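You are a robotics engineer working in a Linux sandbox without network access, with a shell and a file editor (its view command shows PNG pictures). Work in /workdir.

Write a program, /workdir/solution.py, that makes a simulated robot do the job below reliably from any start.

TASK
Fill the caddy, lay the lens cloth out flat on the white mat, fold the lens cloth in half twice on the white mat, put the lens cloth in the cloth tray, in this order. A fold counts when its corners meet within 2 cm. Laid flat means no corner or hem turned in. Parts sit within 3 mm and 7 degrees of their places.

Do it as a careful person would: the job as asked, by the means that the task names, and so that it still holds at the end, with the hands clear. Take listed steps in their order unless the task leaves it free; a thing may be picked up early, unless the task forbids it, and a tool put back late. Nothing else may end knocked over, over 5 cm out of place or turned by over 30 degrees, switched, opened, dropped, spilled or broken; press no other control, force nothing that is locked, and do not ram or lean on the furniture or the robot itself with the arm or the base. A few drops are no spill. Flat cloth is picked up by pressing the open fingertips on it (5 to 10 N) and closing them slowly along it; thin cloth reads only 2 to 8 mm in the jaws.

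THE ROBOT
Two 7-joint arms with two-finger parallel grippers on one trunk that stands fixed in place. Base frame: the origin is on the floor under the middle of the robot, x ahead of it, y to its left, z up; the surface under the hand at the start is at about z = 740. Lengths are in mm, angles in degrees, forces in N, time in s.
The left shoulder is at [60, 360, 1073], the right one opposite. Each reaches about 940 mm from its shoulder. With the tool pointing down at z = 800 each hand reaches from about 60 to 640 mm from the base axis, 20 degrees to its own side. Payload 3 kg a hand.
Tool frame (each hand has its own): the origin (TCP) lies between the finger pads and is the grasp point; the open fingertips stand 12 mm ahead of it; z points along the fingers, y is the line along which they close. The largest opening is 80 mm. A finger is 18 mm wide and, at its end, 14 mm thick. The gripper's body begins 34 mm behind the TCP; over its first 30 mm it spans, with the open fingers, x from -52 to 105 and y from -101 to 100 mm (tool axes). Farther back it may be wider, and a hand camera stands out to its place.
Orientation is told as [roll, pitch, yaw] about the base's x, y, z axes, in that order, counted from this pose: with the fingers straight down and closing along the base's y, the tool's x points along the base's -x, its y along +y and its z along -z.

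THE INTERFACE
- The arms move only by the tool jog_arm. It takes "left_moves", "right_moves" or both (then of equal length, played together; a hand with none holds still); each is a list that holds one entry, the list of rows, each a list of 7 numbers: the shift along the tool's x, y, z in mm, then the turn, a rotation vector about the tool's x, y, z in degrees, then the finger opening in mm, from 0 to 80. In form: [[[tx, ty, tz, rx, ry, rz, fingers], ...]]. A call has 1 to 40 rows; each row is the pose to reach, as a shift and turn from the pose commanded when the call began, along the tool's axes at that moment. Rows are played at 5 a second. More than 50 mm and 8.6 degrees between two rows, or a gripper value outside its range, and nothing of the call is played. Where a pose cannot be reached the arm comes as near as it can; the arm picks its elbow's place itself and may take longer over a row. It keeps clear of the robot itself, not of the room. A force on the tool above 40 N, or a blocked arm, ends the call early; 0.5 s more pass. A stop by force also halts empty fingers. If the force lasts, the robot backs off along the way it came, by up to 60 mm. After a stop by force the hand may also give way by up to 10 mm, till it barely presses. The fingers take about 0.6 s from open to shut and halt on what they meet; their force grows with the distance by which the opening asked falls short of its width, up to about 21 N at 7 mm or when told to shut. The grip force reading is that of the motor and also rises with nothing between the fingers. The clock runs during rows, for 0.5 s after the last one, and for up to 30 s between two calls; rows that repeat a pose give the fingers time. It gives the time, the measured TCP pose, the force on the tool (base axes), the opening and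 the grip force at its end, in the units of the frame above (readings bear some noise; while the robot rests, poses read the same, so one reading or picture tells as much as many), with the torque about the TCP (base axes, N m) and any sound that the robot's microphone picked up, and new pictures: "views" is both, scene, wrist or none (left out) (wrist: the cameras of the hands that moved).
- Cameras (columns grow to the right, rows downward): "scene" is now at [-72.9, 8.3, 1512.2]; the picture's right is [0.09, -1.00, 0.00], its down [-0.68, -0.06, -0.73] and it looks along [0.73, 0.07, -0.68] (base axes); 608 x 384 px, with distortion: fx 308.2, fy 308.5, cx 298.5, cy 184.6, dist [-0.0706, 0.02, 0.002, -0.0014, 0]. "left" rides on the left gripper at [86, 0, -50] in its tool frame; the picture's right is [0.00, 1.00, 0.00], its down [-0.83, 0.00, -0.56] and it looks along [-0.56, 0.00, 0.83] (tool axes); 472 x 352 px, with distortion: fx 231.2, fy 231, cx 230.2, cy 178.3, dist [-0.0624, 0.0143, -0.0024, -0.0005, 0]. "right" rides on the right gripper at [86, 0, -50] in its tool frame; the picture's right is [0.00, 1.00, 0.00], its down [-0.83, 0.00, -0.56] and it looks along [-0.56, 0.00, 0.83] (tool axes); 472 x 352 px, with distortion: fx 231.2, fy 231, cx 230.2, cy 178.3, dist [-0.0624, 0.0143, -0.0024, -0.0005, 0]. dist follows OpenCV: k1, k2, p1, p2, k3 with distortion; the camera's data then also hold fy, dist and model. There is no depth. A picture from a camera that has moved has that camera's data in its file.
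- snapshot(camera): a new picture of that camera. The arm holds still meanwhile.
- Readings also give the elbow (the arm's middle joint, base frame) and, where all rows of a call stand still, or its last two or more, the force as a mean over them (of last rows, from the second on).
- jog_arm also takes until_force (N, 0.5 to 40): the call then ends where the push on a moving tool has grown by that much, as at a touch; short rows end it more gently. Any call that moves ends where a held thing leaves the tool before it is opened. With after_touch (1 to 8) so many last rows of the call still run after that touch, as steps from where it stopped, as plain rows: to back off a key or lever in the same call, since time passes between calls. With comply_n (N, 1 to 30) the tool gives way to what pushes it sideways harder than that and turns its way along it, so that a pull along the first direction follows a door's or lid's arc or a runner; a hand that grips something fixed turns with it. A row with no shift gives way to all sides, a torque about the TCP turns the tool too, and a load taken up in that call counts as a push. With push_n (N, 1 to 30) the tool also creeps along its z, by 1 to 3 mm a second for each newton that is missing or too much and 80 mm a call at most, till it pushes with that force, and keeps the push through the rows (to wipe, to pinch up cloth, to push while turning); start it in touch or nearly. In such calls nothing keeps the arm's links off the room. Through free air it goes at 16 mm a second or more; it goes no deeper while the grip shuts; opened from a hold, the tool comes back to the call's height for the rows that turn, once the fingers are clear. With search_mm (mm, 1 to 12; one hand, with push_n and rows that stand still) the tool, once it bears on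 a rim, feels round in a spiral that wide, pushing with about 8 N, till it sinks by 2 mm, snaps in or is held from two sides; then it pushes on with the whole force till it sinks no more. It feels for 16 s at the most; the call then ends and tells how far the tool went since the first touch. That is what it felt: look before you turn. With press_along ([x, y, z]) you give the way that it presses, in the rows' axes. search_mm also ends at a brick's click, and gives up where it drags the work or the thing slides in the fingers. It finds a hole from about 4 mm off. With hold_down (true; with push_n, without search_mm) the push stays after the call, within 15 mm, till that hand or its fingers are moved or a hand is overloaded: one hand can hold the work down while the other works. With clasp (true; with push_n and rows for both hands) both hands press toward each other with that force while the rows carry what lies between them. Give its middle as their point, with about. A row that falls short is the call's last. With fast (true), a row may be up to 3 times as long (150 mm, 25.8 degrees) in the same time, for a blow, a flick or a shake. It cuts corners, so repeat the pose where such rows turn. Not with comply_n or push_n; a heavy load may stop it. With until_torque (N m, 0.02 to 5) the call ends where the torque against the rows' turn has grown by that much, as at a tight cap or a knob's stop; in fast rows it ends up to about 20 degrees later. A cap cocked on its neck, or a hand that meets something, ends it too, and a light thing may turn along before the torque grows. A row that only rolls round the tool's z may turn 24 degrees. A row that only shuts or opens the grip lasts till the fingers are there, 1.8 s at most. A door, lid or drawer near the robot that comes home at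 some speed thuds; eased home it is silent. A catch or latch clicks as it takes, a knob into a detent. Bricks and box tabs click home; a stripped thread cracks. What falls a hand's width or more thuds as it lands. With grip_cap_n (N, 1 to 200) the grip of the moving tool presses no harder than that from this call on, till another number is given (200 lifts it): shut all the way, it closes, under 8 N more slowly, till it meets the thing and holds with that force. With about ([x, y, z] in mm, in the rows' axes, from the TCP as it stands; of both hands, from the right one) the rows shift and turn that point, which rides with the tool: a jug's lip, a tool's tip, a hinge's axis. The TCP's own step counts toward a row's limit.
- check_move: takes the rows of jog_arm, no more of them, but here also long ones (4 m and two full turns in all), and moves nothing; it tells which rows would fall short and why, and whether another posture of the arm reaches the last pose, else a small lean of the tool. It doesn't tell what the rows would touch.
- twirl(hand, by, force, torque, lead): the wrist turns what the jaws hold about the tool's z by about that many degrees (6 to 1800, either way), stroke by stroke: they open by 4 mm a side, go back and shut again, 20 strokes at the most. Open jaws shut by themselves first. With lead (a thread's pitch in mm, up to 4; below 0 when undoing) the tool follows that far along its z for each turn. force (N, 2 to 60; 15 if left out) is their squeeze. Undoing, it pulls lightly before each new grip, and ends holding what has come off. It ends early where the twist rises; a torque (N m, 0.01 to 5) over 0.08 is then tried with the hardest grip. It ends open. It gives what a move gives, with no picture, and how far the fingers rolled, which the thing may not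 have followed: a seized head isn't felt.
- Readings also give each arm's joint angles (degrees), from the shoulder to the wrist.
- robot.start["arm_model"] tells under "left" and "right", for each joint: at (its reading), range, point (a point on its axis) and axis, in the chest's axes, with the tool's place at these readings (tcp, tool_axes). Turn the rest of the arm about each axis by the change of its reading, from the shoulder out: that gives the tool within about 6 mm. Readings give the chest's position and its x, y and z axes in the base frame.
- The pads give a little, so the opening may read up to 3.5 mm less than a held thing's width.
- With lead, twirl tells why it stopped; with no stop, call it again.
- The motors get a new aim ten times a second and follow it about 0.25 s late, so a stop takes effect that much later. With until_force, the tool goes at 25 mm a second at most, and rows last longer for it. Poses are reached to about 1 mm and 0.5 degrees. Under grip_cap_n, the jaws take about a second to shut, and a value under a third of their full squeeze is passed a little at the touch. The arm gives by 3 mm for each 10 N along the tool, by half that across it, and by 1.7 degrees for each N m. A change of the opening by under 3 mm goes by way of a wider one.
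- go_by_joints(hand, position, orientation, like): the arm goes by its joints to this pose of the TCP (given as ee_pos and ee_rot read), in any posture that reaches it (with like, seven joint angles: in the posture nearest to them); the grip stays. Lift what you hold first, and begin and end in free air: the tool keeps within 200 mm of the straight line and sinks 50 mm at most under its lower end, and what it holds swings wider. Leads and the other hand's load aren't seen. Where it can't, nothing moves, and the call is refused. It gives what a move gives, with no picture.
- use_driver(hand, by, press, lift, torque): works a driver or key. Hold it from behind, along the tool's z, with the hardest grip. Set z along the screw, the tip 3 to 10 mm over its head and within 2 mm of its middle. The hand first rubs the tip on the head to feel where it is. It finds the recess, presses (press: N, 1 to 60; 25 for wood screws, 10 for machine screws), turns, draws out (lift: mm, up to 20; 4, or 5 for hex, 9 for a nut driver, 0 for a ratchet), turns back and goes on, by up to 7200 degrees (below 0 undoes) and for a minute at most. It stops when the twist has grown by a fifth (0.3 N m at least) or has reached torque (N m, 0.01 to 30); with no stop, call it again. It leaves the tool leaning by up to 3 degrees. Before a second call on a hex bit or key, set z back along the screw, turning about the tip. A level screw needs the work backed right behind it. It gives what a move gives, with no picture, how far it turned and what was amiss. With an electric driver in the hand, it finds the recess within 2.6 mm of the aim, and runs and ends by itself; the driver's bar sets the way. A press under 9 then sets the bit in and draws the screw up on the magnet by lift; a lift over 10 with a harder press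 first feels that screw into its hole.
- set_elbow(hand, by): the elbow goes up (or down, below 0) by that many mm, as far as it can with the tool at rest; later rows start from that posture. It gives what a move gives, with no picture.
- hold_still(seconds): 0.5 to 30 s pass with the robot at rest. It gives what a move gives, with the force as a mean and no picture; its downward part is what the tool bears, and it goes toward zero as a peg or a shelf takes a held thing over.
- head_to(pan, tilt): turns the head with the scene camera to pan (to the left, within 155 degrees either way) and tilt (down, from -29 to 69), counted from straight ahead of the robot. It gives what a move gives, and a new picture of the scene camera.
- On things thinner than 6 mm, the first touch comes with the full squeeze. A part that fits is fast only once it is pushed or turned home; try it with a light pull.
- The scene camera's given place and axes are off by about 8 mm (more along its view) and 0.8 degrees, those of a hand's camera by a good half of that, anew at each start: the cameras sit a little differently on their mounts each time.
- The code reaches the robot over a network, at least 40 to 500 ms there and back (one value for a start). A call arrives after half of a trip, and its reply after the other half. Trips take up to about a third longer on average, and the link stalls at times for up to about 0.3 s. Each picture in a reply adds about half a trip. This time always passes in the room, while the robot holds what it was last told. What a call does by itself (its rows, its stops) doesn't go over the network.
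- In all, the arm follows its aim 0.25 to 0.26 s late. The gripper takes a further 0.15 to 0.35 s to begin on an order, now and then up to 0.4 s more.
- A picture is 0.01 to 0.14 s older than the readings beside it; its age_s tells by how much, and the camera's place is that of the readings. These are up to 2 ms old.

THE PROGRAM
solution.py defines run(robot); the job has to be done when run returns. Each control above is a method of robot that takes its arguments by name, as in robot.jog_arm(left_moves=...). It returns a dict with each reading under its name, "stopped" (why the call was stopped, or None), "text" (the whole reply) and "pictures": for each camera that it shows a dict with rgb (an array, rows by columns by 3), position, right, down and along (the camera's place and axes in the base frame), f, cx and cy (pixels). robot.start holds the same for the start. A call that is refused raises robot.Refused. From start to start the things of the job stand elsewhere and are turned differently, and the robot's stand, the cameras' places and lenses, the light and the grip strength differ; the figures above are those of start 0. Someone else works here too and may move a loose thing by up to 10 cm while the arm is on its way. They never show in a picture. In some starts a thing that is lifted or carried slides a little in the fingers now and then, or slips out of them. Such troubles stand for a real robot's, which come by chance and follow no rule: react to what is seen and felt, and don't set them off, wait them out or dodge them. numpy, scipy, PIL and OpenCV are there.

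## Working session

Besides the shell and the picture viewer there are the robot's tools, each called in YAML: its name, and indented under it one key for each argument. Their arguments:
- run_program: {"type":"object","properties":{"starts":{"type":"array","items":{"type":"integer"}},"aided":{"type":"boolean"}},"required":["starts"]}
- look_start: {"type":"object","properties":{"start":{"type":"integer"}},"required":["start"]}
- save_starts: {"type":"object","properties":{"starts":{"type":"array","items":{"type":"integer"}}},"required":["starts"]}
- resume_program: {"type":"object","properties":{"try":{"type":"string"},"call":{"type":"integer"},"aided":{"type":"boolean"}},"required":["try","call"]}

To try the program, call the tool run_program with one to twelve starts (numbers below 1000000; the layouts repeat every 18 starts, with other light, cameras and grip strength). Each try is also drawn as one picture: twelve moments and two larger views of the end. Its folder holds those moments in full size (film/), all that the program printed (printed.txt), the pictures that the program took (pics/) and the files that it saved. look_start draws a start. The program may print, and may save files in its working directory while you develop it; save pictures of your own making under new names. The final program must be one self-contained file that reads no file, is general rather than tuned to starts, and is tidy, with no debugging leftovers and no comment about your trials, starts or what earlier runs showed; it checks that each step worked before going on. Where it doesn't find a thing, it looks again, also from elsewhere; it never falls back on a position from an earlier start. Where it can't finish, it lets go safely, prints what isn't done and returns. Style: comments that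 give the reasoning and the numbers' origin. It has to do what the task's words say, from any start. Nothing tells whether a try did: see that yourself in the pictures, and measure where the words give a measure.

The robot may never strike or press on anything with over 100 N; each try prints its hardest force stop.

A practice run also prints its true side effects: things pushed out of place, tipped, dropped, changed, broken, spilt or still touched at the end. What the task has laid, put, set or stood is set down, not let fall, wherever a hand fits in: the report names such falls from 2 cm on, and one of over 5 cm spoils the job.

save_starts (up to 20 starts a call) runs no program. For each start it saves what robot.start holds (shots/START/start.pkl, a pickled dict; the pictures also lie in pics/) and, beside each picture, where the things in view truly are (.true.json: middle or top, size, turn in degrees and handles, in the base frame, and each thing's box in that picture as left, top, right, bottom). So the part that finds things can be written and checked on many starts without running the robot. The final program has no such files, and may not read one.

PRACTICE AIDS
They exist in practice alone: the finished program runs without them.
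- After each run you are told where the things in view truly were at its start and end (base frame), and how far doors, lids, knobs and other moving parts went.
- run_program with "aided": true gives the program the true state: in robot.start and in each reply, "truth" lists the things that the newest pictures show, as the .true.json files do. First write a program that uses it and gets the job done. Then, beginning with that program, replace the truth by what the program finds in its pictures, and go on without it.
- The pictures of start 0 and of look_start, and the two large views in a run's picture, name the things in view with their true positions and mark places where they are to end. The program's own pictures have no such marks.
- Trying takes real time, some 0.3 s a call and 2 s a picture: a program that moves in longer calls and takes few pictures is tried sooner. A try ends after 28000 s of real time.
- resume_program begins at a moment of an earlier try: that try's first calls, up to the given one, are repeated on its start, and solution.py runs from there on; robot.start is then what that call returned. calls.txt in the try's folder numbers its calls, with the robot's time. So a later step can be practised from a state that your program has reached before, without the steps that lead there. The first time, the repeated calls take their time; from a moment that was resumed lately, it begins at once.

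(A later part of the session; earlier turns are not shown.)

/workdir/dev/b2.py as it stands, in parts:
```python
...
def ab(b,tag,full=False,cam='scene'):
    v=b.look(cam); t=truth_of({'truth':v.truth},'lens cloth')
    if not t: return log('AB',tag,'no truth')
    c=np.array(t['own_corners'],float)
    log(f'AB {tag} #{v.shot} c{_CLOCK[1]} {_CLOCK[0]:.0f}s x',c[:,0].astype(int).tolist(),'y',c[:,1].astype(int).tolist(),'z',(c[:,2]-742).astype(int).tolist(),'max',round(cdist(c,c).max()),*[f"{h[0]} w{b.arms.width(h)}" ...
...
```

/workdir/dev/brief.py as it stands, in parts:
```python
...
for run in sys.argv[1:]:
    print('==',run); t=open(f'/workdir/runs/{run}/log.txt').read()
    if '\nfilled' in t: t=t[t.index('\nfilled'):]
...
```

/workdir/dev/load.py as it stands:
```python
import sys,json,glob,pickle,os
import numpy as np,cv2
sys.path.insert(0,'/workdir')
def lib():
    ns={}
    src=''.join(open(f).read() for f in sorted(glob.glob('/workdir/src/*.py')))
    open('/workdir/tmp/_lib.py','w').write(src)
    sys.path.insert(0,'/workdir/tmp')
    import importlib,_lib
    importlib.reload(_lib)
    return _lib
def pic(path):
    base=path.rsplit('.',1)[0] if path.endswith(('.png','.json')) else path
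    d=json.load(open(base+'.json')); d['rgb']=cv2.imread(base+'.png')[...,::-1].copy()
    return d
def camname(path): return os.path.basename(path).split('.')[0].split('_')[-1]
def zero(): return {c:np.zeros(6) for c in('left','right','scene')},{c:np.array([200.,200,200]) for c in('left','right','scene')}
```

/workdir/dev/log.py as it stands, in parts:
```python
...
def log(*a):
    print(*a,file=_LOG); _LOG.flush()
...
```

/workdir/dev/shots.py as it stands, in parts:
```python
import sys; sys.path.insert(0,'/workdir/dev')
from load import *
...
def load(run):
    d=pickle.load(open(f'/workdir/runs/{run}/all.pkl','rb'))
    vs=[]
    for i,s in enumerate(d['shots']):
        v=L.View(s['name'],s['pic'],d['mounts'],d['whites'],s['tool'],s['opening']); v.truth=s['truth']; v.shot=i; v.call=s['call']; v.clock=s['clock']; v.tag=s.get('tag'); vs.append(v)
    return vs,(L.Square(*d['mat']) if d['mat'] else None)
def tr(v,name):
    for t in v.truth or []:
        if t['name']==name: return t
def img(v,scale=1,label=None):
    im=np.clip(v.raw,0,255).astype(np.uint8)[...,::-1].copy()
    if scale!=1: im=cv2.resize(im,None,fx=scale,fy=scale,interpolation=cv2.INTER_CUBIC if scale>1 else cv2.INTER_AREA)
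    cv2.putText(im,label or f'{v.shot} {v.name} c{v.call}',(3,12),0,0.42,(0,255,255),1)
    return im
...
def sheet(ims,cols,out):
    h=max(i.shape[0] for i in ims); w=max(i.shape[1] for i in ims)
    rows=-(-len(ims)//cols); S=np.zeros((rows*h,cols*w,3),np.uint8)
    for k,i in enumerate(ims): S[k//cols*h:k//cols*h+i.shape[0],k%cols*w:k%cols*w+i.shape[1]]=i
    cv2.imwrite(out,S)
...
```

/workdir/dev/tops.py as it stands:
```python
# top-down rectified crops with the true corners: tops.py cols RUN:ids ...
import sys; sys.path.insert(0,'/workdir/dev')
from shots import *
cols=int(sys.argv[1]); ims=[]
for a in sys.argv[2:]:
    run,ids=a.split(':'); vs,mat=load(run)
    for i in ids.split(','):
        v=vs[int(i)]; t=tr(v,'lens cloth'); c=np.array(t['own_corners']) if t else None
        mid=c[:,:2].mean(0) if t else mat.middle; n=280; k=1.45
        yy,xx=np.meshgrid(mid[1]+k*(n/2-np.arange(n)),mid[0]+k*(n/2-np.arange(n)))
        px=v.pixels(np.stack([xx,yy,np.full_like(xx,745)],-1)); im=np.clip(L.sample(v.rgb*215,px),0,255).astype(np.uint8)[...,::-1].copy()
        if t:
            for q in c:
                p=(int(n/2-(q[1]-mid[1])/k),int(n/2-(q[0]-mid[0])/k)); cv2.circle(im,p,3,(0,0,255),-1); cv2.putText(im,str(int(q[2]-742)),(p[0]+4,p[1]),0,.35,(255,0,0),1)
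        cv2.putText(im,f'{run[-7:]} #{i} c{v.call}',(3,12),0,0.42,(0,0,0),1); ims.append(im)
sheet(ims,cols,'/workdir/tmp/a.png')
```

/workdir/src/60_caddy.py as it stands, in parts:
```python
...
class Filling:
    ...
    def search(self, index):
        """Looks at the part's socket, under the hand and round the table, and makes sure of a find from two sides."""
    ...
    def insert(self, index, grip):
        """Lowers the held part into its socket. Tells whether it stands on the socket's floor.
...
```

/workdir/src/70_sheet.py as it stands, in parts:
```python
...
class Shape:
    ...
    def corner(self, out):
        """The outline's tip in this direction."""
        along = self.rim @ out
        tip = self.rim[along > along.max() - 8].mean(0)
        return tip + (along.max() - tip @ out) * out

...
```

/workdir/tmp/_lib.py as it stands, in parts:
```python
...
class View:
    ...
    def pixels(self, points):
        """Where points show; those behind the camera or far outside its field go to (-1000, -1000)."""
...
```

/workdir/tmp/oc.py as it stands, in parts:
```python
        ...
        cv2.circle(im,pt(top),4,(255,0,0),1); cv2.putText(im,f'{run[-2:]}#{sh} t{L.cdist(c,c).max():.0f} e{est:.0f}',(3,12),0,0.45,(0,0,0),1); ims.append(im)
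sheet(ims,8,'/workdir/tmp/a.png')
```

run_program:
  starts: [37,38,39,40,41,42,43,44,45,47,49,50]
  aided: true

```text
start 37: the program ran to its end; ended at 701 s after 276 calls; force stops 0; side effects: none; picture: runs/095_start37/film.png
truly, at the start (base frame, mm): air blower middle [585.0, 291.0, 794.0], turned -29.0 degrees; fluid bottle middle [756.0, 276.0, 782.0], turned 165.0 degrees; swab tube middle [618.0, 166.0, 780.0], turned 29.0 degrees; dust brush middle [587.0, 12.0, 773.0], turned -112.0 degrees; tissue pack middle [678.0, 201.0, 770.0], turned -48.0 degrees; lens cloth middle [607.0, -513.0, 756.0], its own corners [[699.0, -506.0, 741.0], [651.0, -594.0, 741.0], [576.0, -590.0, 741.0], [525.0, -395.0, 738.0]], 33% lying open; white mat top [740.0, -200.0, 742.0], turned -90.0 degrees; clean tray top [943.0, -471.0, 744.0], turned -73.0 degrees; caddy middle [810.0, 115.0, 752.0], turned -90.0 degrees
truly, at the end (base frame, mm): air blower middle [810.0, 206.0, 802.0], turned -28.0 degrees; fluid bottle middle [810.0, 152.0, 790.0], turned -75.0 degrees; swab tube middle [810.0, 106.0, 788.0], turned 29.0 degrees; dust brush middle [810.0, 62.0, 781.0], turned -111.0 degrees; tissue pack middle [810.0, 20.0, 778.0], turned 1.0 degrees; lens cloth middle [735.0, -221.0, 743.0], its own corners [[868.0, -362.0, 748.0], [592.0, -356.0, 743.0], [598.0, -78.0, 743.0], [874.0, -94.0, 743.0]], 100% lying open; white mat top [740.0, -200.0, 742.0], turned -90.0 degrees; clean tray top [943.0, -471.0, 744.0], turned -73.0 degrees; caddy middle [810.0, 115.0, 752.0], turned -90.0 degrees; cloth tray middle [943.0, -471.0, 750.0], turned -73.0 degrees
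TROUBLE dev time cap

start 38: the program ran to its end; ended at 754 s after 348 calls; force stops 0; side effects: none; picture: runs/095_start38/film.png
truly, at the start (base frame, mm): air blower middle [714.0, 406.0, 794.0], turned 121.0 degrees; fluid bottle middle [716.0, 522.0, 782.0], turned -25.0 degrees; swab tube middle [568.0, 359.0, 780.0], turned -107.0 degrees; dust brush middle [699.0, 295.0, 773.0], turned 11.0 degrees; tissue pack middle [689.0, 217.0, 772.0], turned 107.0 degrees; lens cloth middle [609.0, -196.0, 764.0], its own corners [[689.0, -186.0, 741.0], [662.0, -259.0, 741.0], [588.0, -286.0, 749.0], [614.0, -101.0, 741.0]], 22% lying open; white mat top [740.0, 100.0, 742.0], turned -90.0 degrees; clean tray top [918.0, -220.0, 744.0], turned -67.0 degrees; caddy middle [810.0, 415.0, 752.0], turned -90.0 degrees; cloth tray middle [918.0, -220.0, 750.0], turned -67.0 degrees
truly, at the end (base frame, mm): air blower middle [809.0, 506.0, 802.0], turned 121.0 degrees; fluid bottle middle [809.0, 453.0, 790.0], turned 35.0 degrees; swab tube middle [809.0, 405.0, 788.0], turned -107.0 degrees; dust brush middle [808.0, 363.0, 781.0], turned 12.0 degrees; tissue pack middle [809.0, 320.0, 778.0], turned -179.0 degrees; lens cloth middle [767.0, 82.0, 743.0], its own corners [[628.0, 212.0, 743.0], [898.0, 220.0, 743.0], [905.0, -56.0, 743.0], [628.0, -50.0, 743.0]], 100% lying open; white mat top [740.0, 100.0, 742.0], turned -90.0 degrees; clean tray top [918.0, -220.0, 744.0], turned -67.0 degrees; leaflet middle [1105.0, 174.0, 873.0], turned -88.0 degrees; caddy middle [809.0, 415.0, 752.0], turned -90.0 degrees; cloth tray middle [918.0, -220.0, 750.0], turned -67.0 degrees
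TROUBLE dev time cap

start 39: the program ran to its end; ended at 718 s after 346 calls; force stops 0; side effects: none; picture: runs/095_start39/film.png
truly, at the start (base frame, mm): air blower middle [641.0, 382.0, 795.0], turned -2.0 degrees; fluid bottle middle [738.0, 602.0, 782.0], turned -110.0 degrees; swab tube middle [682.0, 479.0, 780.0], turned 5.0 degrees; dust brush middle [744.0, 401.0, 773.0], turned -40.0 degrees; tissue pack middle [574.0, 432.0, 770.0], turned 60.0 degrees; lens cloth middle [578.0, -101.0, 754.0], its own corners [[684.0, -131.0, 741.0], [614.0, -177.0, 740.0], [546.0, -177.0, 741.0], [555.0, -40.0, 761.0]], 33% lying open; white mat top [740.0, 200.0, 742.0], turned -90.0 degrees; clean tray top [893.0, -94.0, 744.0], turned -97.0 degrees
truly, at the end (base frame, mm): air blower middle [809.0, 607.0, 802.0], turned -3.0 degrees; fluid bottle middle [809.0, 554.0, 790.0], turned -6.0 degrees; swab tube middle [809.0, 507.0, 788.0], turned 5.0 degrees; dust brush middle [808.0, 463.0, 781.0], turned -40.0 degrees; tissue pack middle [808.0, 421.0, 778.0], turned 0.0 degrees; lens cloth middle [635.0, 84.0, 747.0], its own corners [[593.0, 264.0, 743.0], [736.0, 74.0, 743.0], [615.0, -110.0, 741.0], [743.0, 126.0, 743.0]], 50% lying open; white mat top [740.0, 200.0, 742.0], turned -90.0 degrees; clean tray top [893.0, -94.0, 744.0], turned -97.0 degrees; caddy middle [809.0, 515.0, 752.0], turned -91.0 degrees; leaflet middle [1033.0, 364.0, 873.0], turned -73.0 degrees; cloth tray middle [893.0, -94.0, 750.0], turned -97.0 degrees
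TROUBLE dev time cap

start 40: the program ran to its end; ended at 732 s after 351 calls; force stops 0; side effects: none; picture: runs/095_start40/film.png
truly, at the start (base frame, mm): air blower middle [726.0, 606.0, 794.0], turned 10.0 degrees; fluid bottle middle [673.0, 489.0, 782.0], turned 8.0 degrees; swab tube middle [738.0, 482.0, 780.0], turned -142.0 degrees; dust brush middle [682.0, 441.0, 773.0], turned -136.0 degrees; tissue pack middle [636.0, 619.0, 770.0], turned -57.0 degrees; lens cloth middle [563.0, -119.0, 739.0], its own corners [[664.0, -95.0, 741.0], [641.0, -195.0, 741.0], [516.0, -175.0, 660.0], [532.0, -23.0, 674.0]], 26% lying open; white mat top [740.0, 200.0, 742.0], turned -90.0 degrees; clean tray top [899.0, -131.0, 744.0], turned -110.0 degrees
truly, at the end (base frame, mm): air blower middle [808.0, 607.0, 802.0], turned 8.0 degrees; fluid bottle middle [807.0, 553.0, 790.0], turned 52.0 degrees; swab tube middle [806.0, 507.0, 788.0], turned -143.0 degrees; dust brush middle [806.0, 463.0, 781.0], turned -137.0 degrees; tissue pack middle [805.0, 420.0, 778.0], turned 0.0 degrees; lens cloth middle [741.0, 229.0, 763.0], its own corners [[787.0, 239.0, 757.0], [708.0, 231.0, 743.0], [720.0, 209.0, 743.0], [800.0, 234.0, 743.0]], 21% lying open; white mat top [740.0, 200.0, 742.0], turned -90.0 degrees; caddy middle [806.0, 515.0, 752.0], turned -90.0 degrees; cloth tray middle [899.0, -131.0, 750.0], turned -110.0 degrees; leaflet middle [1102.0, 250.0, 873.0], turned -89.0 degrees
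TROUBLE dev time cap

start 41: the program ran to its end; ended at 727 s after 330 calls; force stops 0; side effects: none; picture: runs/095_start41/film.png
truly, at the start (base frame, mm): air blower middle [642.0, 668.0, 794.0], turned 35.0 degrees; fluid bottle middle [718.0, 495.0, 782.0], turned -126.0 degrees; swab tube middle [817.0, 311.0, 782.0], turned 170.0 degrees; dust brush middle [635.0, 468.0, 773.0], turned 99.0 degrees; tissue pack middle [720.0, 579.0, 770.0], turned 85.0 degrees; lens cloth middle [632.0, -142.0, 761.0], its own corners [[696.0, -126.0, 741.0], [677.0, -214.0, 749.0], [604.0, -226.0, 750.0], [635.0, -77.0, 741.0]], 21% lying open; white mat top [740.0, 200.0, 742.0], turned -90.0 degrees; clean tray top [903.0, -111.0, 744.0], turned -86.0 degrees; caddy middle [810.0, 515.0, 752.0], turned -90.0 degrees
truly, at the end (base frame, mm): air blower middle [808.0, 607.0, 802.0], turned 34.0 degrees; fluid bottle middle [809.0, 553.0, 790.0], turned -142.0 degrees; swab tube middle [808.0, 505.0, 788.0], turned 170.0 degrees; dust brush middle [807.0, 462.0, 781.0], turned 100.0 degrees; tissue pack middle [807.0, 420.0, 778.0], turned -180.0 degrees; lens cloth middle [680.0, 58.0, 761.0], its own corners [[737.0, -45.0, 754.0], [612.0, 104.0, 743.0], [714.0, 105.0, 743.0], [789.0, 4.0, 741.0]], 34% lying open; white mat top [740.0, 200.0, 742.0], turned -90.0 degrees; clean tray top [903.0, -111.0, 744.0], turned -86.0 degrees; caddy middle [808.0, 515.0, 752.0], turned -90.0 degrees; cloth tray middle [903.0, -111.0, 750.0], turned -86.0 degrees
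TROUBLE dev time cap

start 42: the program ran to its end; ended at 230 s after 102 calls; force stops 0; side effects: clean tissue is still touched; picture: runs/095_start42/film.png
truly, at the start (base frame, mm): air blower middle [689.0, 542.0, 794.0], turned -101.0 degrees; fluid bottle middle [663.0, 451.0, 782.0], turned 97.0 degrees; swab tube middle [717.0, 263.0, 782.0], turned 116.0 degrees; dust brush middle [761.0, 340.0, 775.0], turned 160.0 degrees; tissue pack middle [575.0, 649.0, 770.0], turned -100.0 degrees; lens cloth middle [599.0, -106.0, 760.0], its own corners [[663.0, -75.0, 741.0], [662.0, -163.0, 752.0], [612.0, -182.0, 741.0], [598.0, -16.0, 741.0]], 21% lying open; white mat top [740.0, 200.0, 742.0], turned -90.0 degrees; clean tray top [896.0, -119.0, 744.0], turned -105.0 degrees
truly, at the end (base frame, mm): air blower middle [809.0, 608.0, 802.0], turned -101.0 degrees; swab tube middle [809.0, 506.0, 788.0], turned 116.0 degrees; dust brush middle [809.0, 464.0, 781.0], turned 160.0 degrees; tissue pack middle [660.0, 239.0, 884.0], turned -97.0 degrees; lens cloth middle [599.0, -106.0, 760.0], its own corners [[663.0, -75.0, 741.0], [662.0, -163.0, 752.0], [612.0, -182.0, 741.0], [598.0, -16.0, 741.0]], 21% lying open; white mat top [740.0, 200.0, 742.0], turned -90.0 degrees; clean tray top [896.0, -119.0, 744.0], turned -105.0 degrees; caddy middle [809.0, 515.0, 752.0], turned -90.0 degrees; leaflet middle [1056.0, 380.0, 873.0], turned -99.0 degrees
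TROUBLE row 1 steps farther than a row can; nothing moved

start 43: the program ran to its end; ended at 720 s after 302 calls; force stops 0; side effects: none; picture: runs/095_start43/film.png
truly, at the start (base frame, mm): air blower middle [581.0, 415.0, 794.0], turned -4.0 degrees; fluid bottle middle [667.0, 441.0, 782.0], turned 36.0 degrees; swab tube middle [772.0, 247.0, 782.0], turned 84.0 degrees; dust brush middle [671.0, 552.0, 773.0], turned -68.0 degrees; tissue pack middle [634.0, 610.0, 770.0], turned -86.0 degrees; lens cloth middle [599.0, -154.0, 755.0], its own corners [[704.0, -166.0, 741.0], [636.0, -226.0, 741.0], [554.0, -212.0, 741.0], [534.0, -21.0, 741.0]], 37% lying open; white mat top [740.0, 200.0, 742.0], turned -90.0 degrees; clean tray top [863.0, -103.0, 744.0], turned -81.0 degrees; caddy middle [810.0, 515.0, 752.0], turned -90.0 degrees
truly, at the end (base frame, mm): air blower middle [808.0, 606.0, 802.0], turned -4.0 degrees; fluid bottle middle [808.0, 552.0, 790.0], turned 37.0 degrees; swab tube middle [808.0, 505.0, 788.0], turned 84.0 degrees; dust brush middle [807.0, 462.0, 781.0], turned -67.0 degrees; tissue pack middle [808.0, 420.0, 778.0], turned 0.0 degrees; lens cloth middle [718.0, 136.0, 757.0], its own corners [[748.0, 218.0, 743.0], [716.0, 196.0, 754.0], [699.0, 178.0, 743.0], [709.0, 50.0, 743.0]], 24% lying open; white mat top [740.0, 200.0, 742.0], turned -90.0 degrees; clean tray top [863.0, -103.0, 744.0], turned -81.0 degrees; cloth tray middle [863.0, -103.0, 750.0], turned -81.0 degrees; leaflet middle [1044.0, 262.0, 873.0], turned -87.0 degrees; caddy middle [808.0, 514.0, 752.0], turned -90.0 degrees
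TROUBLE dev time cap

start 44: the program ran to its end; ended at 676 s after 328 calls; force stops 0; side effects: none; picture: runs/095_start44/film.png
truly, at the start (base frame, mm): air blower middle [601.0, 465.0, 794.0], turned 105.0 degrees; fluid bottle middle [686.0, 206.0, 784.0], turned 173.0 degrees; swab tube middle [743.0, 206.0, 782.0], turned -7.0 degrees; dust brush middle [746.0, 309.0, 773.0], turned -22.0 degrees; tissue pack middle [614.0, 349.0, 770.0], turned -118.0 degrees; lens cloth middle [613.0, -206.0, 763.0], its own corners [[687.0, -214.0, 741.0], [629.0, -279.0, 741.0], [556.0, -291.0, 764.0], [655.0, -108.0, 741.0]], 24% lying open; white mat top [740.0, 100.0, 742.0], turned -90.0 degrees; clean tray top [931.0, -208.0, 744.0], turned -86.0 degrees; caddy middle [810.0, 415.0, 752.0], turned -90.0 degrees
truly, at the end (base frame, mm): air blower middle [808.0, 506.0, 802.0], turned 99.0 degrees; fluid bottle middle [809.0, 451.0, 790.0], turned -143.0 degrees; swab tube middle [809.0, 404.0, 788.0], turned -7.0 degrees; dust brush middle [808.0, 361.0, 781.0], turned -22.0 degrees; tissue pack middle [808.0, 319.0, 778.0], turned -180.0 degrees; lens cloth middle [751.0, 57.0, 756.0], its own corners [[725.0, 51.0, 745.0], [652.0, 93.0, 743.0], [713.0, 124.0, 743.0], [814.0, 21.0, 743.0]], 24% lying open; white mat top [740.0, 100.0, 742.0], turned -90.0 degrees; clean tray top [931.0, -208.0, 744.0], turned -86.0 degrees; leaflet middle [1045.0, 179.0, 873.0], turned -72.0 degrees; caddy middle [808.0, 413.0, 752.0], turned -90.0 degrees; cloth tray middle [931.0, -208.0, 750.0], turned -86.0 degrees
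TROUBLE dev time cap

start 45: the program ran to its end; ended at 787 s after 343 calls; force stops 0; side effects: none; picture: runs/095_start45/film.png
truly, at the start (base frame, mm): air blower middle [686.0, 701.0, 794.0], turned -22.0 degrees; fluid bottle middle [611.0, 430.0, 782.0], turned -49.0 degrees; swab tube middle [623.0, 284.0, 782.0], turned 68.0 degrees; dust brush middle [719.0, 583.0, 773.0], turned -35.0 degrees; tissue pack middle [660.0, 514.0, 770.0], turned 3.0 degrees; lens cloth middle [603.0, -108.0, 763.0], its own corners [[679.0, -91.0, 741.0], [643.0, -170.0, 741.0], [564.0, -191.0, 792.0], [600.0, 3.0, 741.0]], 21% lying open; white mat top [740.0, 200.0, 742.0], turned -90.0 degrees; clean tray top [885.0, -116.0, 744.0], turned -92.0 degrees; cloth tray middle [885.0, -116.0, 750.0], turned -92.0 degrees
truly, at the end (base frame, mm): air blower middle [809.0, 605.0, 802.0], turned -23.0 degrees; fluid bottle middle [809.0, 551.0, 790.0], turned 11.0 degrees; swab tube middle [808.0, 504.0, 788.0], turned 70.0 degrees; dust brush middle [809.0, 461.0, 781.0], turned 101.0 degrees; tissue pack middle [808.0, 419.0, 778.0], turned 0.0 degrees; lens cloth middle [642.0, 204.0, 745.0], its own corners [[608.0, 337.0, 749.0], [748.0, 341.0, 743.0], [754.0, 72.0, 743.0], [605.0, 69.0, 750.0]], 71% lying open; white mat top [740.0, 200.0, 742.0], turned -90.0 degrees; clean tray top [885.0, -116.0, 744.0], turned -92.0 degrees; caddy middle [808.0, 513.0, 752.0], turned -90.0 degrees; cloth tray middle [885.0, -116.0, 750.0], turned -92.0 degrees; leaflet middle [1099.0, 302.0, 873.0], turned -95.0 degrees
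TROUBLE dev time cap

start 47: the program ran to its end; ended at 682 s after 346 calls; force stops 0; side effects: none; picture: runs/095_start47/film.png
truly, at the start (base frame, mm): air blower middle [642.0, 416.0, 794.0], turned 53.0 degrees; fluid bottle middle [591.0, 342.0, 782.0], turned 121.0 degrees; swab tube middle [702.0, 335.0, 780.0], turned 30.0 degrees; dust brush middle [684.0, 212.0, 775.0], turned 6.0 degrees; tissue pack middle [630.0, 522.0, 770.0], turned -159.0 degrees; lens cloth middle [574.0, -183.0, 750.0], its own corners [[676.0, -210.0, 741.0], [626.0, -267.0, 745.0], [528.0, -226.0, 691.0], [565.0, -137.0, 743.0]], 32% lying open; white mat top [740.0, 100.0, 742.0], turned -90.0 degrees; clean tray top [909.0, -223.0, 744.0], turned -103.0 degrees; cloth tray middle [909.0, -223.0, 750.0], turned -103.0 degrees
truly, at the end (base frame, mm): air blower middle [810.0, 506.0, 802.0], turned 52.0 degrees; fluid bottle middle [809.0, 452.0, 790.0], turned 120.0 degrees; swab tube middle [809.0, 405.0, 788.0], turned 33.0 degrees; dust brush middle [809.0, 362.0, 781.0], turned 4.0 degrees; tissue pack middle [808.0, 319.0, 778.0], turned 179.0 degrees; lens cloth middle [675.0, 105.0, 764.0], its own corners [[712.0, 78.0, 764.0], [704.0, 106.0, 743.0], [740.0, 96.0, 743.0], [720.0, 103.0, 756.0]], 14% lying open; white mat top [740.0, 100.0, 742.0], turned -90.0 degrees; clean tray top [909.0, -223.0, 744.0], turned -103.0 degrees; caddy middle [809.0, 414.0, 752.0], turned -91.0 degrees; cloth tray middle [909.0, -223.0, 750.0], turned -103.0 degrees; leaflet middle [1065.0, 283.0, 873.0], turned -81.0 degrees
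TROUBLE dev time cap

start 49: the program ran to its end; ended at 726 s after 339 calls; force stops 0; side effects: none; picture: runs/095_start49/film.png
truly, at the start (base frame, mm): air blower middle [583.0, 677.0, 794.0], turned -127.0 degrees; fluid bottle middle [741.0, 503.0, 782.0], turned -174.0 degrees; swab tube middle [674.0, 491.0, 780.0], turned -142.0 degrees; dust brush middle [605.0, 539.0, 773.0], turned -141.0 degrees; tissue pack middle [674.0, 548.0, 770.0], turned -6.0 degrees; lens cloth middle [558.0, -72.0, 748.0], its own corners [[652.0, -91.0, 741.0], [598.0, -146.0, 740.0], [528.0, -136.0, 692.0], [517.0, 63.0, 727.0]], 30% lying open; white mat top [740.0, 250.0, 742.0], turned -90.0 degrees; clean tray top [836.0, -68.0, 744.0], turned -88.0 degrees; caddy middle [810.0, 565.0, 752.0], turned -90.0 degrees
truly, at the end (base frame, mm): air blower middle [809.0, 657.0, 802.0], turned -128.0 degrees; fluid bottle middle [809.0, 602.0, 790.0], turned 35.0 degrees; swab tube middle [809.0, 556.0, 788.0], turned -127.0 degrees; dust brush middle [808.0, 512.0, 781.0], turned -126.0 degrees; tissue pack middle [807.0, 470.0, 778.0], turned 0.0 degrees; lens cloth middle [760.0, 211.0, 758.0], its own corners [[728.0, 308.0, 743.0], [771.0, 182.0, 743.0], [708.0, 262.0, 745.0], [717.0, 231.0, 743.0]], 21% lying open; white mat top [740.0, 250.0, 742.0], turned -90.0 degrees; clean tray top [836.0, -68.0, 744.0], turned -88.0 degrees; cloth tray middle [836.0, -68.0, 750.0], turned -88.0 degrees; caddy middle [808.0, 565.0, 752.0], turned -90.0 degrees
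TROUBLE dev time cap

start 50: the program ran to its end; ended at 817 s after 391 calls; force stops 0; side effects: none; picture: runs/095_start50/film.png
truly, at the start (base frame, mm): air blower middle [608.0, 350.0, 796.0], turned -59.0 degrees; fluid bottle middle [608.0, 483.0, 782.0], turned -17.0 degrees; swab tube middle [623.0, 623.0, 780.0], turned 135.0 degrees; dust brush middle [702.0, 423.0, 773.0], turned -38.0 degrees; tissue pack middle [728.0, 514.0, 770.0], turned 2.0 degrees; lens cloth middle [612.0, -78.0, 759.0], its own corners [[701.0, -104.0, 741.0], [644.0, -161.0, 741.0], [555.0, -154.0, 741.0], [650.0, -49.0, 771.0]], 26% lying open; white mat top [740.0, 200.0, 742.0], turned -90.0 degrees; clean tray top [925.0, -114.0, 744.0], turned -64.0 degrees; cloth tray middle [925.0, -114.0, 750.0], turned -64.0 degrees
truly, at the end (base frame, mm): air blower middle [809.0, 607.0, 802.0], turned -60.0 degrees; fluid bottle middle [809.0, 553.0, 790.0], turned -5.0 degrees; swab tube middle [808.0, 506.0, 788.0], turned -68.0 degrees; dust brush middle [808.0, 463.0, 781.0], turned -39.0 degrees; tissue pack middle [808.0, 420.0, 778.0], turned 0.0 degrees; lens cloth middle [785.0, 179.0, 743.0], its own corners [[645.0, 45.0, 743.0], [646.0, 310.0, 743.0], [921.0, 317.0, 743.0], [920.0, 45.0, 743.0]], 100% lying open; white mat top [740.0, 200.0, 742.0], turned -90.0 degrees; clean tray top [925.0, -114.0, 744.0], turned -64.0 degrees; leaflet middle [1053.0, 260.0, 873.0], turned -93.0 degrees; caddy middle [809.0, 515.0, 752.0], turned -90.0 degrees; cloth tray middle [925.0, -114.0, 750.0], turned -64.0 degrees
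TROUBLE dev time cap
```

```bash
cd /workdir; cat > dev/fl.py <<'E'
import sys,re,glob
for f in sorted(glob.glob(f'/workdir/runs/{sys.argv[1]}*/log.txt')):
    print('==',f.split('/')[-2]); on=False; out=[]
    for l in open(f):
        l=l.strip()
        if '> fold_first' in l: on=True
        if '> gather' in l or '> take_hem' in l:
            if on: out.append(l)
            on=False
        if 'MISHAP' in l or (on and re.match(r'EVEN|BEFORE|AB (pinched|down)|\[.*SEE|TOP|edges|>|.*!!',l)):
            l=l.replace(', ',',').replace('edges ','e').replace(' hems 3','').replace(' hems 0','').replace('left','l').replace('right','r'); l=re.sub(r' sides.*max',' max',l); l=re.sub(r' top.*|corner.*ground \S+| c\d+(?=\])| shot(?= \d)','',l)
            out.append(l[:150])
    print('\n'.join(out))
E
python3 dev/fl.py 095 > tmp/fl.txt; wc tmp/fl.txt; grep -v -E 'AB down|^e\[' tmp/fl.txt | head -120
```

```text
 196 1569 9472 tmp/fl.txt
== 095_start37

== 095_start38
> fold_first c180
EVEN r +0.07 +0.06 F 6.8
EVEN l -0.04 F 6.7
BEFORE l -0.04 F6.7 r +0.07 F6.1 402s
[406s] !! jog_arm stopped: stopped in row 8 (l hand): the held thing l the tool; the commanded pose is now the measured one
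AB pinched #51 c192 418s x [614,855,855,612] y [222,216,-58,-55] z [1,1,1,1] max 369 l w2.3 r w2.1
[438s] SEE 56 a0.468 at [660,84] t-0 [141,280] blunt 14  TRUE [[725,223],[725,219],[725,-56],[726,-54]] max 279
> fold_second c204
EVEN l +0.09 -0.17 -0.04 F 7.6
EVEN l -0.09 -0.05 F 7.1
EVEN l -0.04 F 5.3
EVEN l +0.09 +0.11 +0.08 -0.19 -0.00 F 7.7
BEFORE l -0.00 F7.7 r +0.01 F0.4 490s
BEFORE l -0.07 F5.1 r -0.01 F1.0 496s
BEFORE l +0.14 F5.7 504s
[509s] !! jog_arm stopped: stopped in row 14 (l hand): the held thing l the tool; the commanded pose is now the measured one
AB pinched #63 c249 512s x [735,721,744,733] y [203,203,-11,-36] z [1,3,4,4] max 239 l w1.9 r w7.3
[539s] SEE 68 a0.316 at [633,154] t-11 [209,159] blunt 80  TRUE [[594,216],[716,207],[747,187],[590,243]] max 167
> gather c263
== 095_start39
MISHAP c125 in hold_neighbours: the cloth is not in the fingers [0.0,1.5]
> fold_first c219
EVEN r +0.17 +0.10 -0.23 +0.03 F 6.4
EVEN l +0.11 +0.01 F 8.9
BEFORE l +0.01 F8.9 r -0.01 F6.1 492s
AB pinched #60 c233 505s x [613,844,846,611] y [324,313,40,47] z [1,1,3,7] max 367 l w1.8 r w2.3
[524s] SEE 65 a0.471 at [659,184] t0 [140,278] blunt 10  TRUE [[725,322],[723,315],[726,44],[725,45]] max 278
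> fold_second c245
EVEN l -0.04 F 5.9
EVEN l +0.15 +0.02 F 5.5
EVEN l -0.04 F 6.9
BEFORE l -0.04 F6.9 r -0.06 F3.1 561s
BEFORE l +0.03 F5.2 r -0.04 F2.1 566s
AB pinched #71 c275 574s x [750,730,725,727] y [276,278,67,67] z [4,2,7,1] max 211 l w2.9 r w1.9
[603s] SEE 76 a0.260 at [672,232] t0 [166,146] blunt 28  TRUE [[752,279],[726,290],[725,293],[725,299]] max 34
> gather c288
== 095_start40
> fold_first c194
EVEN r +0.03 F 8.6
EVEN l -0.06 +0.03 F 7.3
BEFORE l +0.03 F7.3 r +0.08 F8.7 430s
[438s] !! jog_arm stopped: stopped in row 15 (l hand): the held thing l the tool; the commanded pose is now the measured one
AB pinched #55 c206 440s x [622,622,831,853] y [321,43,36,303] z [3,1,1,17] max 353 l w1.7 r w2.0
[459s] SEE 60 a0.490 at [655,174] t-1 [148,291] blunt 23  TRUE [[726,319],[724,43],[688,31],[720,295]] max 290
> take_hem c218
> fold_first c261
EVEN r +0.16 +0.07 -0.16 +0.13 -0.12 +0.03 F 6.6
EVEN l +0.02 F 9.9
BEFORE l +0.02 F9.9 r +0.05 F6.0 590s
AB pinched #66 c276 597s x [610,608,842,840] y [322,44,40,311] z [1,1,1,17] max 365 l w1.8 r w2.1
[616s] SEE 71 a0.480 at [661,183] t0 [140,276] blunt 10  TRUE [[729,322],[727,44],[724,42],[722,312]] max 280
> fold_second c288
EVEN l +0.11 +0.00 F 7.0
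EVEN l -0.01 F 7.0
BEFORE l -0.01 F7.0 r -0.06 F2.3 648s
BEFORE l -0.06 F4.1 r -0.05 F4.1 654s
AB pinched #76 c313 658s x [732,735,730,724] y [305,66,68,283] z [4,1,2,17] max 239 l w2.7 r w1.9
[681s] SEE 81 a0.262 at [664,237] t-3 [166,150] blunt 46  TRUE [[738,308],[717,307],[721,300],[737,275]] max 42
> gather c326
== 095_start41
> fold_first c194
EVEN r +0.06 +0.11 +0.13 -0.26 +0.15 -0.14 +0.17 F 6.3
EVEN l -0.03 F 6.1
BEFORE l -0.03 F6.1 r +0.13 F5.8 467s
[473s] !! jog_arm stopped: stopped in row 15 (l hand): the held thing l the tool; the commanded pose is now the measured one
AB pinched #53 c211 475s x [620,853,852,616] y [326,322,45,47] z [1,1,1,1] max 364 l w1.9 r w1.9
[498s] SEE 58 a0.461 at [660,182] t-0 [137,278] blunt 10  TRUE [[725,320],[725,319],[723,43],[721,45]] max 277
> fold_second c223
EVEN l +0.02 F 6.7
EVEN l +0.04 F 6.6
EVEN l -0.18 -0.06 +0.15 -0.03 F 6.8
EVEN l +0.10 +0.08 -0.17 +0.04 F 5.9
BEFORE l +0.04 F5.9 r +0.00 F3.0 553s
BEFORE l -0.04 F7.3 r +0.01 F3.4 558s
AB pinched #65 c262 567s x [743,725,716,712] y [283,291,64,46] z [1,1,2,2] max 245 l w2.0 r w2.0
[594s] SEE 70 a0.245 at [664,245] t-7 [139,165] blunt 37  TRUE [[739,290],[717,303],[723,295],[709,325]] max 46
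> gather c275
== 095_start42

== 095_start43

== 095_start44
> fold_first c223
EVEN r +0.05 F 8.2
EVEN l -0.07 +0.05 F 7.4
BEFORE l +0.05 F7.4 r +0.05 F7.8 484s
AB pinched #60 c234 491s x [849,613,615,851] y [226,219,-58,-51] z [4,2,1,1] max 368 l w1.8 r w2.3
[510s] SEE 65 a0.479 at [660,82] t-1 [141,280] blunt 11  TRUE [[725,221],[724,218],[725,-57],[724,-54]] max 278
> fold_second c246
EVEN l +0.09 +0.02 F 7.0
EVEN l -0.19 -0.07 +0.21 +0.03 F 6.1
BEFORE l +0.03 F6.1 r -0.12 F2.9 545s
BEFORE l -0.06 F5.7 r +0.04 F0.3 549s
BEFORE r -0.09 F6.1 566s
[572s] !! jog_arm stopped: stopped in row 14 (r hand): the held thing l the tool; the commanded pose is now the measured one
AB pinched #70 c279 575s x [708,710,730,716] y [202,199,-37,-33] z [6,1,1,3] max 240 l w2.8 r w2.2
[604s] SEE 75 a0.248 at [647,126] t5 [158,141] blunt 41  TRUE [[698,200],[698,200],[722,198],[714,195]] max 25
> gather c292
== 095_start45
> fold_first c228
EVEN r +0.02 F 8.2
EVEN l -0.06 F 7.1
BEFORE l -0.06 F7.1 r +0.04 F7.3 527s
AB pinched #66 c238 537s x [615,851,849,618] y [321,319,43,42] z [4,1,1,1] max 363 l w2.1 r w2.0
[558s] SEE 71 a0.462 at [658,183] t-1 [138,278] blunt 11  TRUE [[725,322],[725,320],[720,46],[722,45]] max 277
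> fold_second c250
EVEN l -0.00 F 6.8
EVEN l -0.01 F 7.6
BEFORE l -0.01 F7.6 r +0.02 F3.2 590s
BEFORE l +0.00 F6.0 r -0.00 F3.5 600s
AB pinched #76 c274 608s x [748,734,718,716] y [275,274,66,54] z [1,3,2,2] max 223 l w2.5 r w6.4
[640s] SEE 81 a0.257 at [660,234] t-2 [164,151] blunt 38  TRUE [[745,287],[722,295],[716,293],[703,311]] max 48
> gather c287
== 095_start47
> fold_first c193
EVEN r +0.11 -0.18 +0.04 F 6.7
EVEN l -0.10 +0.13 -0.04 F 6.4
```

```bash
cd /workdir && grep -v -E 'AB down|^e\[' tmp/fl.txt | sed -n '121,200p' | grep -v BEFORE; grep -E '^==|^e\[' tmp/fl.txt | tr '\n' ' '; echo; for s in 37 43; do echo "== $s"; grep -E 'filled|SEE|MISH|!!' runs/095_start$s/log.txt | sed -E 's/ TRUE.*//; s/SEE shot [0-9]+ //; s/blunt /b/; s/hems /h/; s/, /,/g' | cut -c1-110; done
```

```text
[421s] !! jog_arm stopped: stopped in row 9 (l hand): the held thing l the tool; the commanded pose is now the measured one
[424s] !! jog_arm stopped: stopped in row 7 (r hand): the held thing l the tool; the commanded pose is now the measured one
AB pinched #55 c209 426s x [610,612,852,850] y [-54,223,225,-50] z [1,1,1,1] max 369 l w2.1 r w2.0
[445s] SEE 60 a0.481 at [660,84] t0 [142,278] blunt 12  TRUE [[726,-55],[724,222],[726,225],[727,-51]] max 280
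> fold_second c221
EVEN l +0.05 F 7.4
EVEN l +0.08 +0.08 -0.19 -0.07 +0.15 +0.05 F 5.7
MISHAP c247 in fold_second: the cloth is not in the fingers [3.1,0.0]
[505s] SEE 64 a0.437 at [667,87] t1 [144,262] blunt 20 hems 1  TRUE [[742,-31],[738,203],[736,207],[736,-27]] max 238
> gather c252
MISHAP c323 in hold_diagonal: no two opposite corners were found [79.6,2.3]
== 095_start49
> fold_first c195
EVEN r -0.05 F 8.1
EVEN l +0.05 F 9.0
AB pinched #57 c205 447s x [608,610,846,846] y [94,371,373,98] z [1,2,3,1] max 367 l w2.1 r w1.9
[467s] SEE 62 a0.473 at [658,234] t-0 [141,278] blunt 10  TRUE [[723,95],[726,372],[725,373],[724,100]] max 278
> fold_second c217
EVEN l -0.03 F 7.7
EVEN l -0.03 F 7.2
AB pinched #67 c241 514s x [720,727,727,708] y [106,343,340,118] z [5,1,4,2] max 237 l w2.6 r w2.7
[539s] SEE 72 a0.248 at [658,232] t11 [145,163] blunt 40  TRUE [[704,325],[722,294],[720,293],[709,293]] max 36
> gather c254
== 095_start50

== 095_start37 == 095_start38 e[[5.0,5.5],[5.0,5.5]] e[[-0.5,-0.5],[-0.5,-0.5]] e[[-1.0,-1.5],[-10.5,-10.0]] e[[-1.0,-1.5],[-12.5,-11.5]] e[[-1.5,-2.0],[-13.5,-12.5]] == 095_start39 e[[5.5,5.0],[5.5,5.0]] e[[2.0,1.5],[2.0,1.5]] e[[1.5,1.0],[-9.5,-10.0]] e[[1.5,0.5],[-13.5,-13.5]] == 095_start40 e[[-0.5,-0.5],[-0.5,-0.5]] e[[3.0,2.5],[3.0,2.5]] e[[1.5,1.5],[-15.0,-16.0]] == 095_start41 e[[6.5,6.5],[6.5,6.5]] e[[2.0,3.0],[2.0,3.0]] e[[0.0,0.5],[-8.0,-7.5]] e[[-0.5,0.0],[-10.0,-10.0]] e[[-0.5,0.0],[-10.0,-10.5]] == 095_start42 == 095_start43 == 095_start44 e[[3.5,3.0],[3.5,3.0]] e[[-1.0,-1.5],[-1.0,-1.5]] e[[-1.5,-2.0],[-21.0,-19.5]] == 095_start45 e[[5.5,5.5],[5.5,5.5]] e[[2.0,2.0],[2.0,2.0]] e[[0.5,0.5],[-13.0,-13.0]] == 095_start47 e[[0.5,0.5],[0.5,0.5]] e[[-1.0,-1.0],[-1.0,-1.0]] e[[-1.5,-1.5],[-17.5,-18.0]] == 095_start49 e[[3.5,3.5],[3.5,3.5]]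 e[[2.5,2.5],[2.5,2.5]] e[[1.0,1.0],[-16.5,-14.5]] == 095_start50 
== 37
filled c84 183s real 213
[187s c86] a0.315 at [585,-507] t-41 [237,146] b92 h0 
[309s c133] a0.404 at [576,-273] t34 [171,354] b139 h1 
[450s c187] a0.558 at [608,-253] t4 [212,257] b61 h0 
[573s c231] a0.724 at [628,-241] t-7 [230,289] b49 h3 
[589s c235] !! jog_arm stopped: stopped in row 17 (left hand): the held thing left the tool; the commanded pos
[614s c245] a0.755 at [706,-210] t0 [226,290] b26 h3 
[628s c249] !! jog_arm stopped: stopped in row 19 (left hand): the held thing left the tool; the commanded pos
[652s c258] a0.726 at [638,-219] t0 [210,288] b24 h3 
[680s c267] a0.933 at [787,-216] t0 [276,274] b14 h3 
== 43
filled c84 153s real 182
[157s c86] a0.354 at [582,-145] t-45 [241,158] b76 h0 
[266s c130] a0.696 at [625,192] t0 [224,302] b56 h3 
[283s c135] !! jog_arm stopped: stopped in row 20 (right hand): the held thing left the tool; the commanded po
[304s c145] a0.727 at [747,187] t-3 [256,281] b52 h2 
[416s c188] a0.757 at [634,191] t-2 [225,288] b21 h3 
[454s c202] a0.804 at [740,188] t-4 [243,287] b30 h3 
[490s c214] a0.709 at [638,188] t1 [208,282] b14 h3 
[516s c223] a0.822 at [803,183] t0 [244,276] b14 h3 
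[533s c230] a0.814 at [716,186] t1 [237,284] b16 h3 
[573s c243] a0.619 at [625,188] t2 [189,284] b19 h3 
[600s c252] a0.707 at [819,184] t0 [212,274] b16 h3 
[601s c254] a0.710 at [819,184] t0 [212,274] b14 h3 
```

```bash
cd /workdir && cat > tmp/pin.py <<'E'
import sys,re; sys.path.insert(0,'/workdir/dev')
from shots import *
ims=[]
for s in sys.argv[1:]:
    run=f'095_start{s}'; vs,mat=load(run); t=open(f'/workdir/runs/{run}/log.txt').read(); t=t[t.index('> fold_second'):]
    n=int(re.search(r'AB pinched #(\d+)',t)[1])
    for i in (n-2,n-1,n+1):
        im=img(vs[i],.75); cv2.putText(im,s,(150,14),0,.5,(0,0,255),2); ims.append(im)
    v=vs[n]; c=np.array(tr(v,'lens cloth')['own_corners']).mean(0)-[60,0,0]; p=v.pixels(c).astype(int)
    ims.append(cv2.resize(img(v)[p[1]-50:p[1]+40,p[0]-60:p[0]+60],(354,264),interpolation=cv2.INTER_CUBIC))
sheet(ims,4,'/workdir/tmp/a.png')
E
python3 tmp/pin.py 39 41 45 44
```

```text
(no output)
```

View /workdir/tmp/a.png

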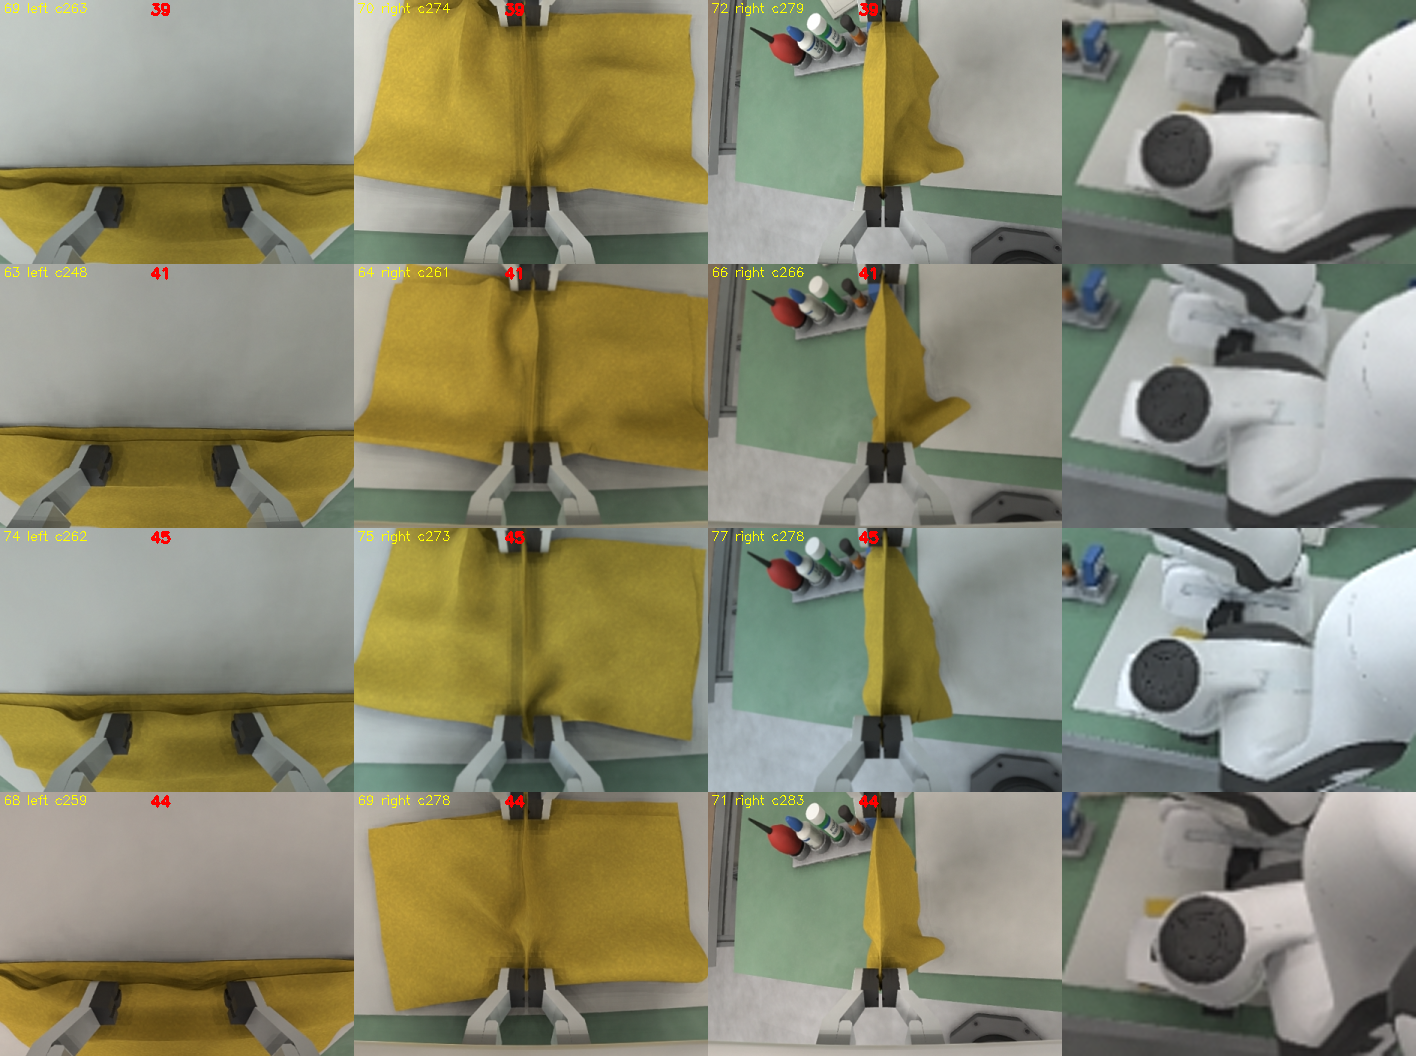

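```bash
cd /workdir && cat > tmp/seq.py <<'E'
import sys,re; sys.path.insert(0,'/workdir/dev')
from shots import *
for run in sys.argv[1:]:
    vs,mat=load(run); t=open(f'/workdir/runs/{run}/log.txt').read(); c0=int(re.search(r'> fold_second c(\d+)',t)[1]); c1=int(re.search(r'AB pinched (?:#\d+ )?c(\d+)',t[t.index('> fold_second'):])[1])
    print('==',run); base=None
    for v in vs:
        if c0<=v.call<=c1 and tr(v,'lens cloth'):
            c=np.array(tr(v,'lens cloth')['own_corners'],float)
            if base is None: base=c; print('  base',c.astype(int).tolist(),'top',tr(v,'lens cloth')['top_z']); continue
            if v.name!='scene': print('  ',v.call,v.name[0],(c-base)[:,:2].round().astype(int).tolist(),'top',tr(v,'lens cloth')['top_z'])
E
python3 tmp/seq.py 095_start39 095_start41 095_start45 094_start41 094_start43 094_start50; awk '$1>=262 && $1<=274' runs/095_start45/joints.txt | sed 's/, /,/g' | cut -c1-130; python3 dev/tops.py 6 095_start39:65 095_start41:58 095_start45:71 095_start38:56 095_start40:71 095_start49:62 094_start41:52 094_start43:54 094_start37:48 094_start44:69 095_start43:55,61
```

```text
== 095_start39
  base [[725, 322, 746], [723, 315, 746], [726, 44, 749], [725, 45, 743]] top 753.0
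   251 r [[0, 0], [0, 0], [0, 0], [0, 0]] top 753.0
   252 l [[0, 0], [0, 0], [0, 0], [0, 0]] top 753.0
   257 l [[0, 0], [-3, -4], [-3, 5], [0, 0]] top 756.0
   263 l [[0, 0], [-4, -4], [-4, 6], [0, 0]] top 759.0
   274 r [[25, -46], [7, -37], [-1, 23], [2, 22]] top 771.0
== 095_start41
  base [[725, 320, 743], [725, 319, 744], [723, 43, 744], [721, 45, 743]] top 757.0
   229 r [[0, 0], [0, 0], [0, 0], [0, 0]] top 757.0
   230 l [[0, 0], [0, 0], [0, 0], [0, 0]] top 757.0
   235 l [[0, 0], [-3, -3], [-3, 3], [0, 0]] top 754.0
   240 l [[0, 0], [-3, -4], [-4, 4], [0, 0]] top 755.0
   248 l [[0, 0], [-2, -4], [-4, 4], [0, 0]] top 755.0
   261 r [[18, -37], [0, -28], [-7, 21], [-9, 1]] top 775.0
== 095_start45
  base [[725, 322, 743], [725, 320, 744], [720, 46, 745], [722, 45, 744]] top 755.0
   256 r [[0, 0], [0, 0], [0, 0], [0, 0]] top 755.0
   257 l [[0, 0], [0, 0], [0, 0], [0, 0]] top 755.0
   262 l [[0, 0], [-6, -7], [-3, 4], [0, 0]] top 757.0
   273 r [[23, -47], [9, -46], [-2, 20], [-6, 9]] top 768.0
== 094_start41
  base [[723, 42, 743], [725, 43, 743], [725, 321, 743], [723, 317, 744]] top 750.0
   206 r [[0, 0], [0, 0], [0, 0], [0, 0]] top 750.0
   207 l [[0, 0], [0, 0], [0, 0], [0, 0]] top 750.0
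   211 l [[-3, 4], [0, 0], [0, 0], [-10, 0]] top 755.0
   215 l [[-4, 5], [0, 0], [0, 0], [-12, 0]] top 756.0
   226 r [[1, 21], [11, 25], [4, -14], [-7, -10]] top 785.0
== 094_start43
  base [[724, 41, 743], [723, 48, 744], [723, 320, 747], [724, 318, 747]] top 754.0
   210 r [[0, 0], [0, 0], [0, 0], [0, 0]] top 754.0
   211 l [[0, 0], [0, 0], [0, 0], [0, 0]] top 754.0
   215 l [[0, 0], [-7, 3], [-2, -6], [0, 1]] top 759.0
   226 r [[7, 24], [-7, 21], [-5, -16], [6, -16]] top 768.0
== 094_start50
  base [[725, 43, 743], [726, 320, 743], [724, 324, 743], [724, 49, 744]] top 750.0
   191 r [[0, 0], [0, 0], [0, 0], [0, 0]] top 750.0
   192 l [[0, 0], [0, 0], [0, 0], [0, 0]] top 750.0
   196 l [[0, 0], [0, 0], [-2, -8], [-6, 3]] top 760.0
   211 r [[-8, 11], [23, -34], [19, -38], [-27, 10]] top 772.0
263 580 jog_ ([709,187,760],[-4,50,21,97,-28,37,-149]) ([594,188,764],[51,58,-4,81,-61,29,-78])
264 582 jog_ ([708,187,760],[-4,50,21,97,-28,37,-149]) ([595,188,758],[51,58,-4,81,-61,29,-77])
265 583 jog_ ([708,187,760],[-4,50,21,97,-28,37,-149]) ([595,188,758],[51,58,-4,81,-61,29,-77])
266 585 jog_ ([708,187,760],[-4,50,21,97,-28,37,-149]) ([595,188,758],[51,58,-4,81,-61,29,-77])
267 586 jog_ ([709,187,760],[-4,50,21,97,-28,37,-149]) ([595,188,758],[51,58,-4,81,-61,29,-77])
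268 588 jog_ ([718,186,763],[-3,62,25,71,-19,70,-158]) ([595,188,758],[51,58,-4,81,-61,29,-77])
269 590 jog_ ([718,186,758],[-3,62,24,71,-19,69,-158]) ([594,188,758],[51,58,-4,81,-61,29,-77])
270 600 jog_ ([719,187,758],[-3,62,24,70,-19,70,-159]) ([595,188,759],[50,58,-4,81,-61,29,-78])
271 607 jog_ ([719,186,758],[-3,62,25,71,-19,69,-159]) ([594,187,759],[50,58,-4,81,-61,29,-78])
272 608 jog_ ([719,187,759],[-4,57,24,82,-22,57,-156]) ([594,187,764],[51,58,-4,82,-61,29,-78])
```

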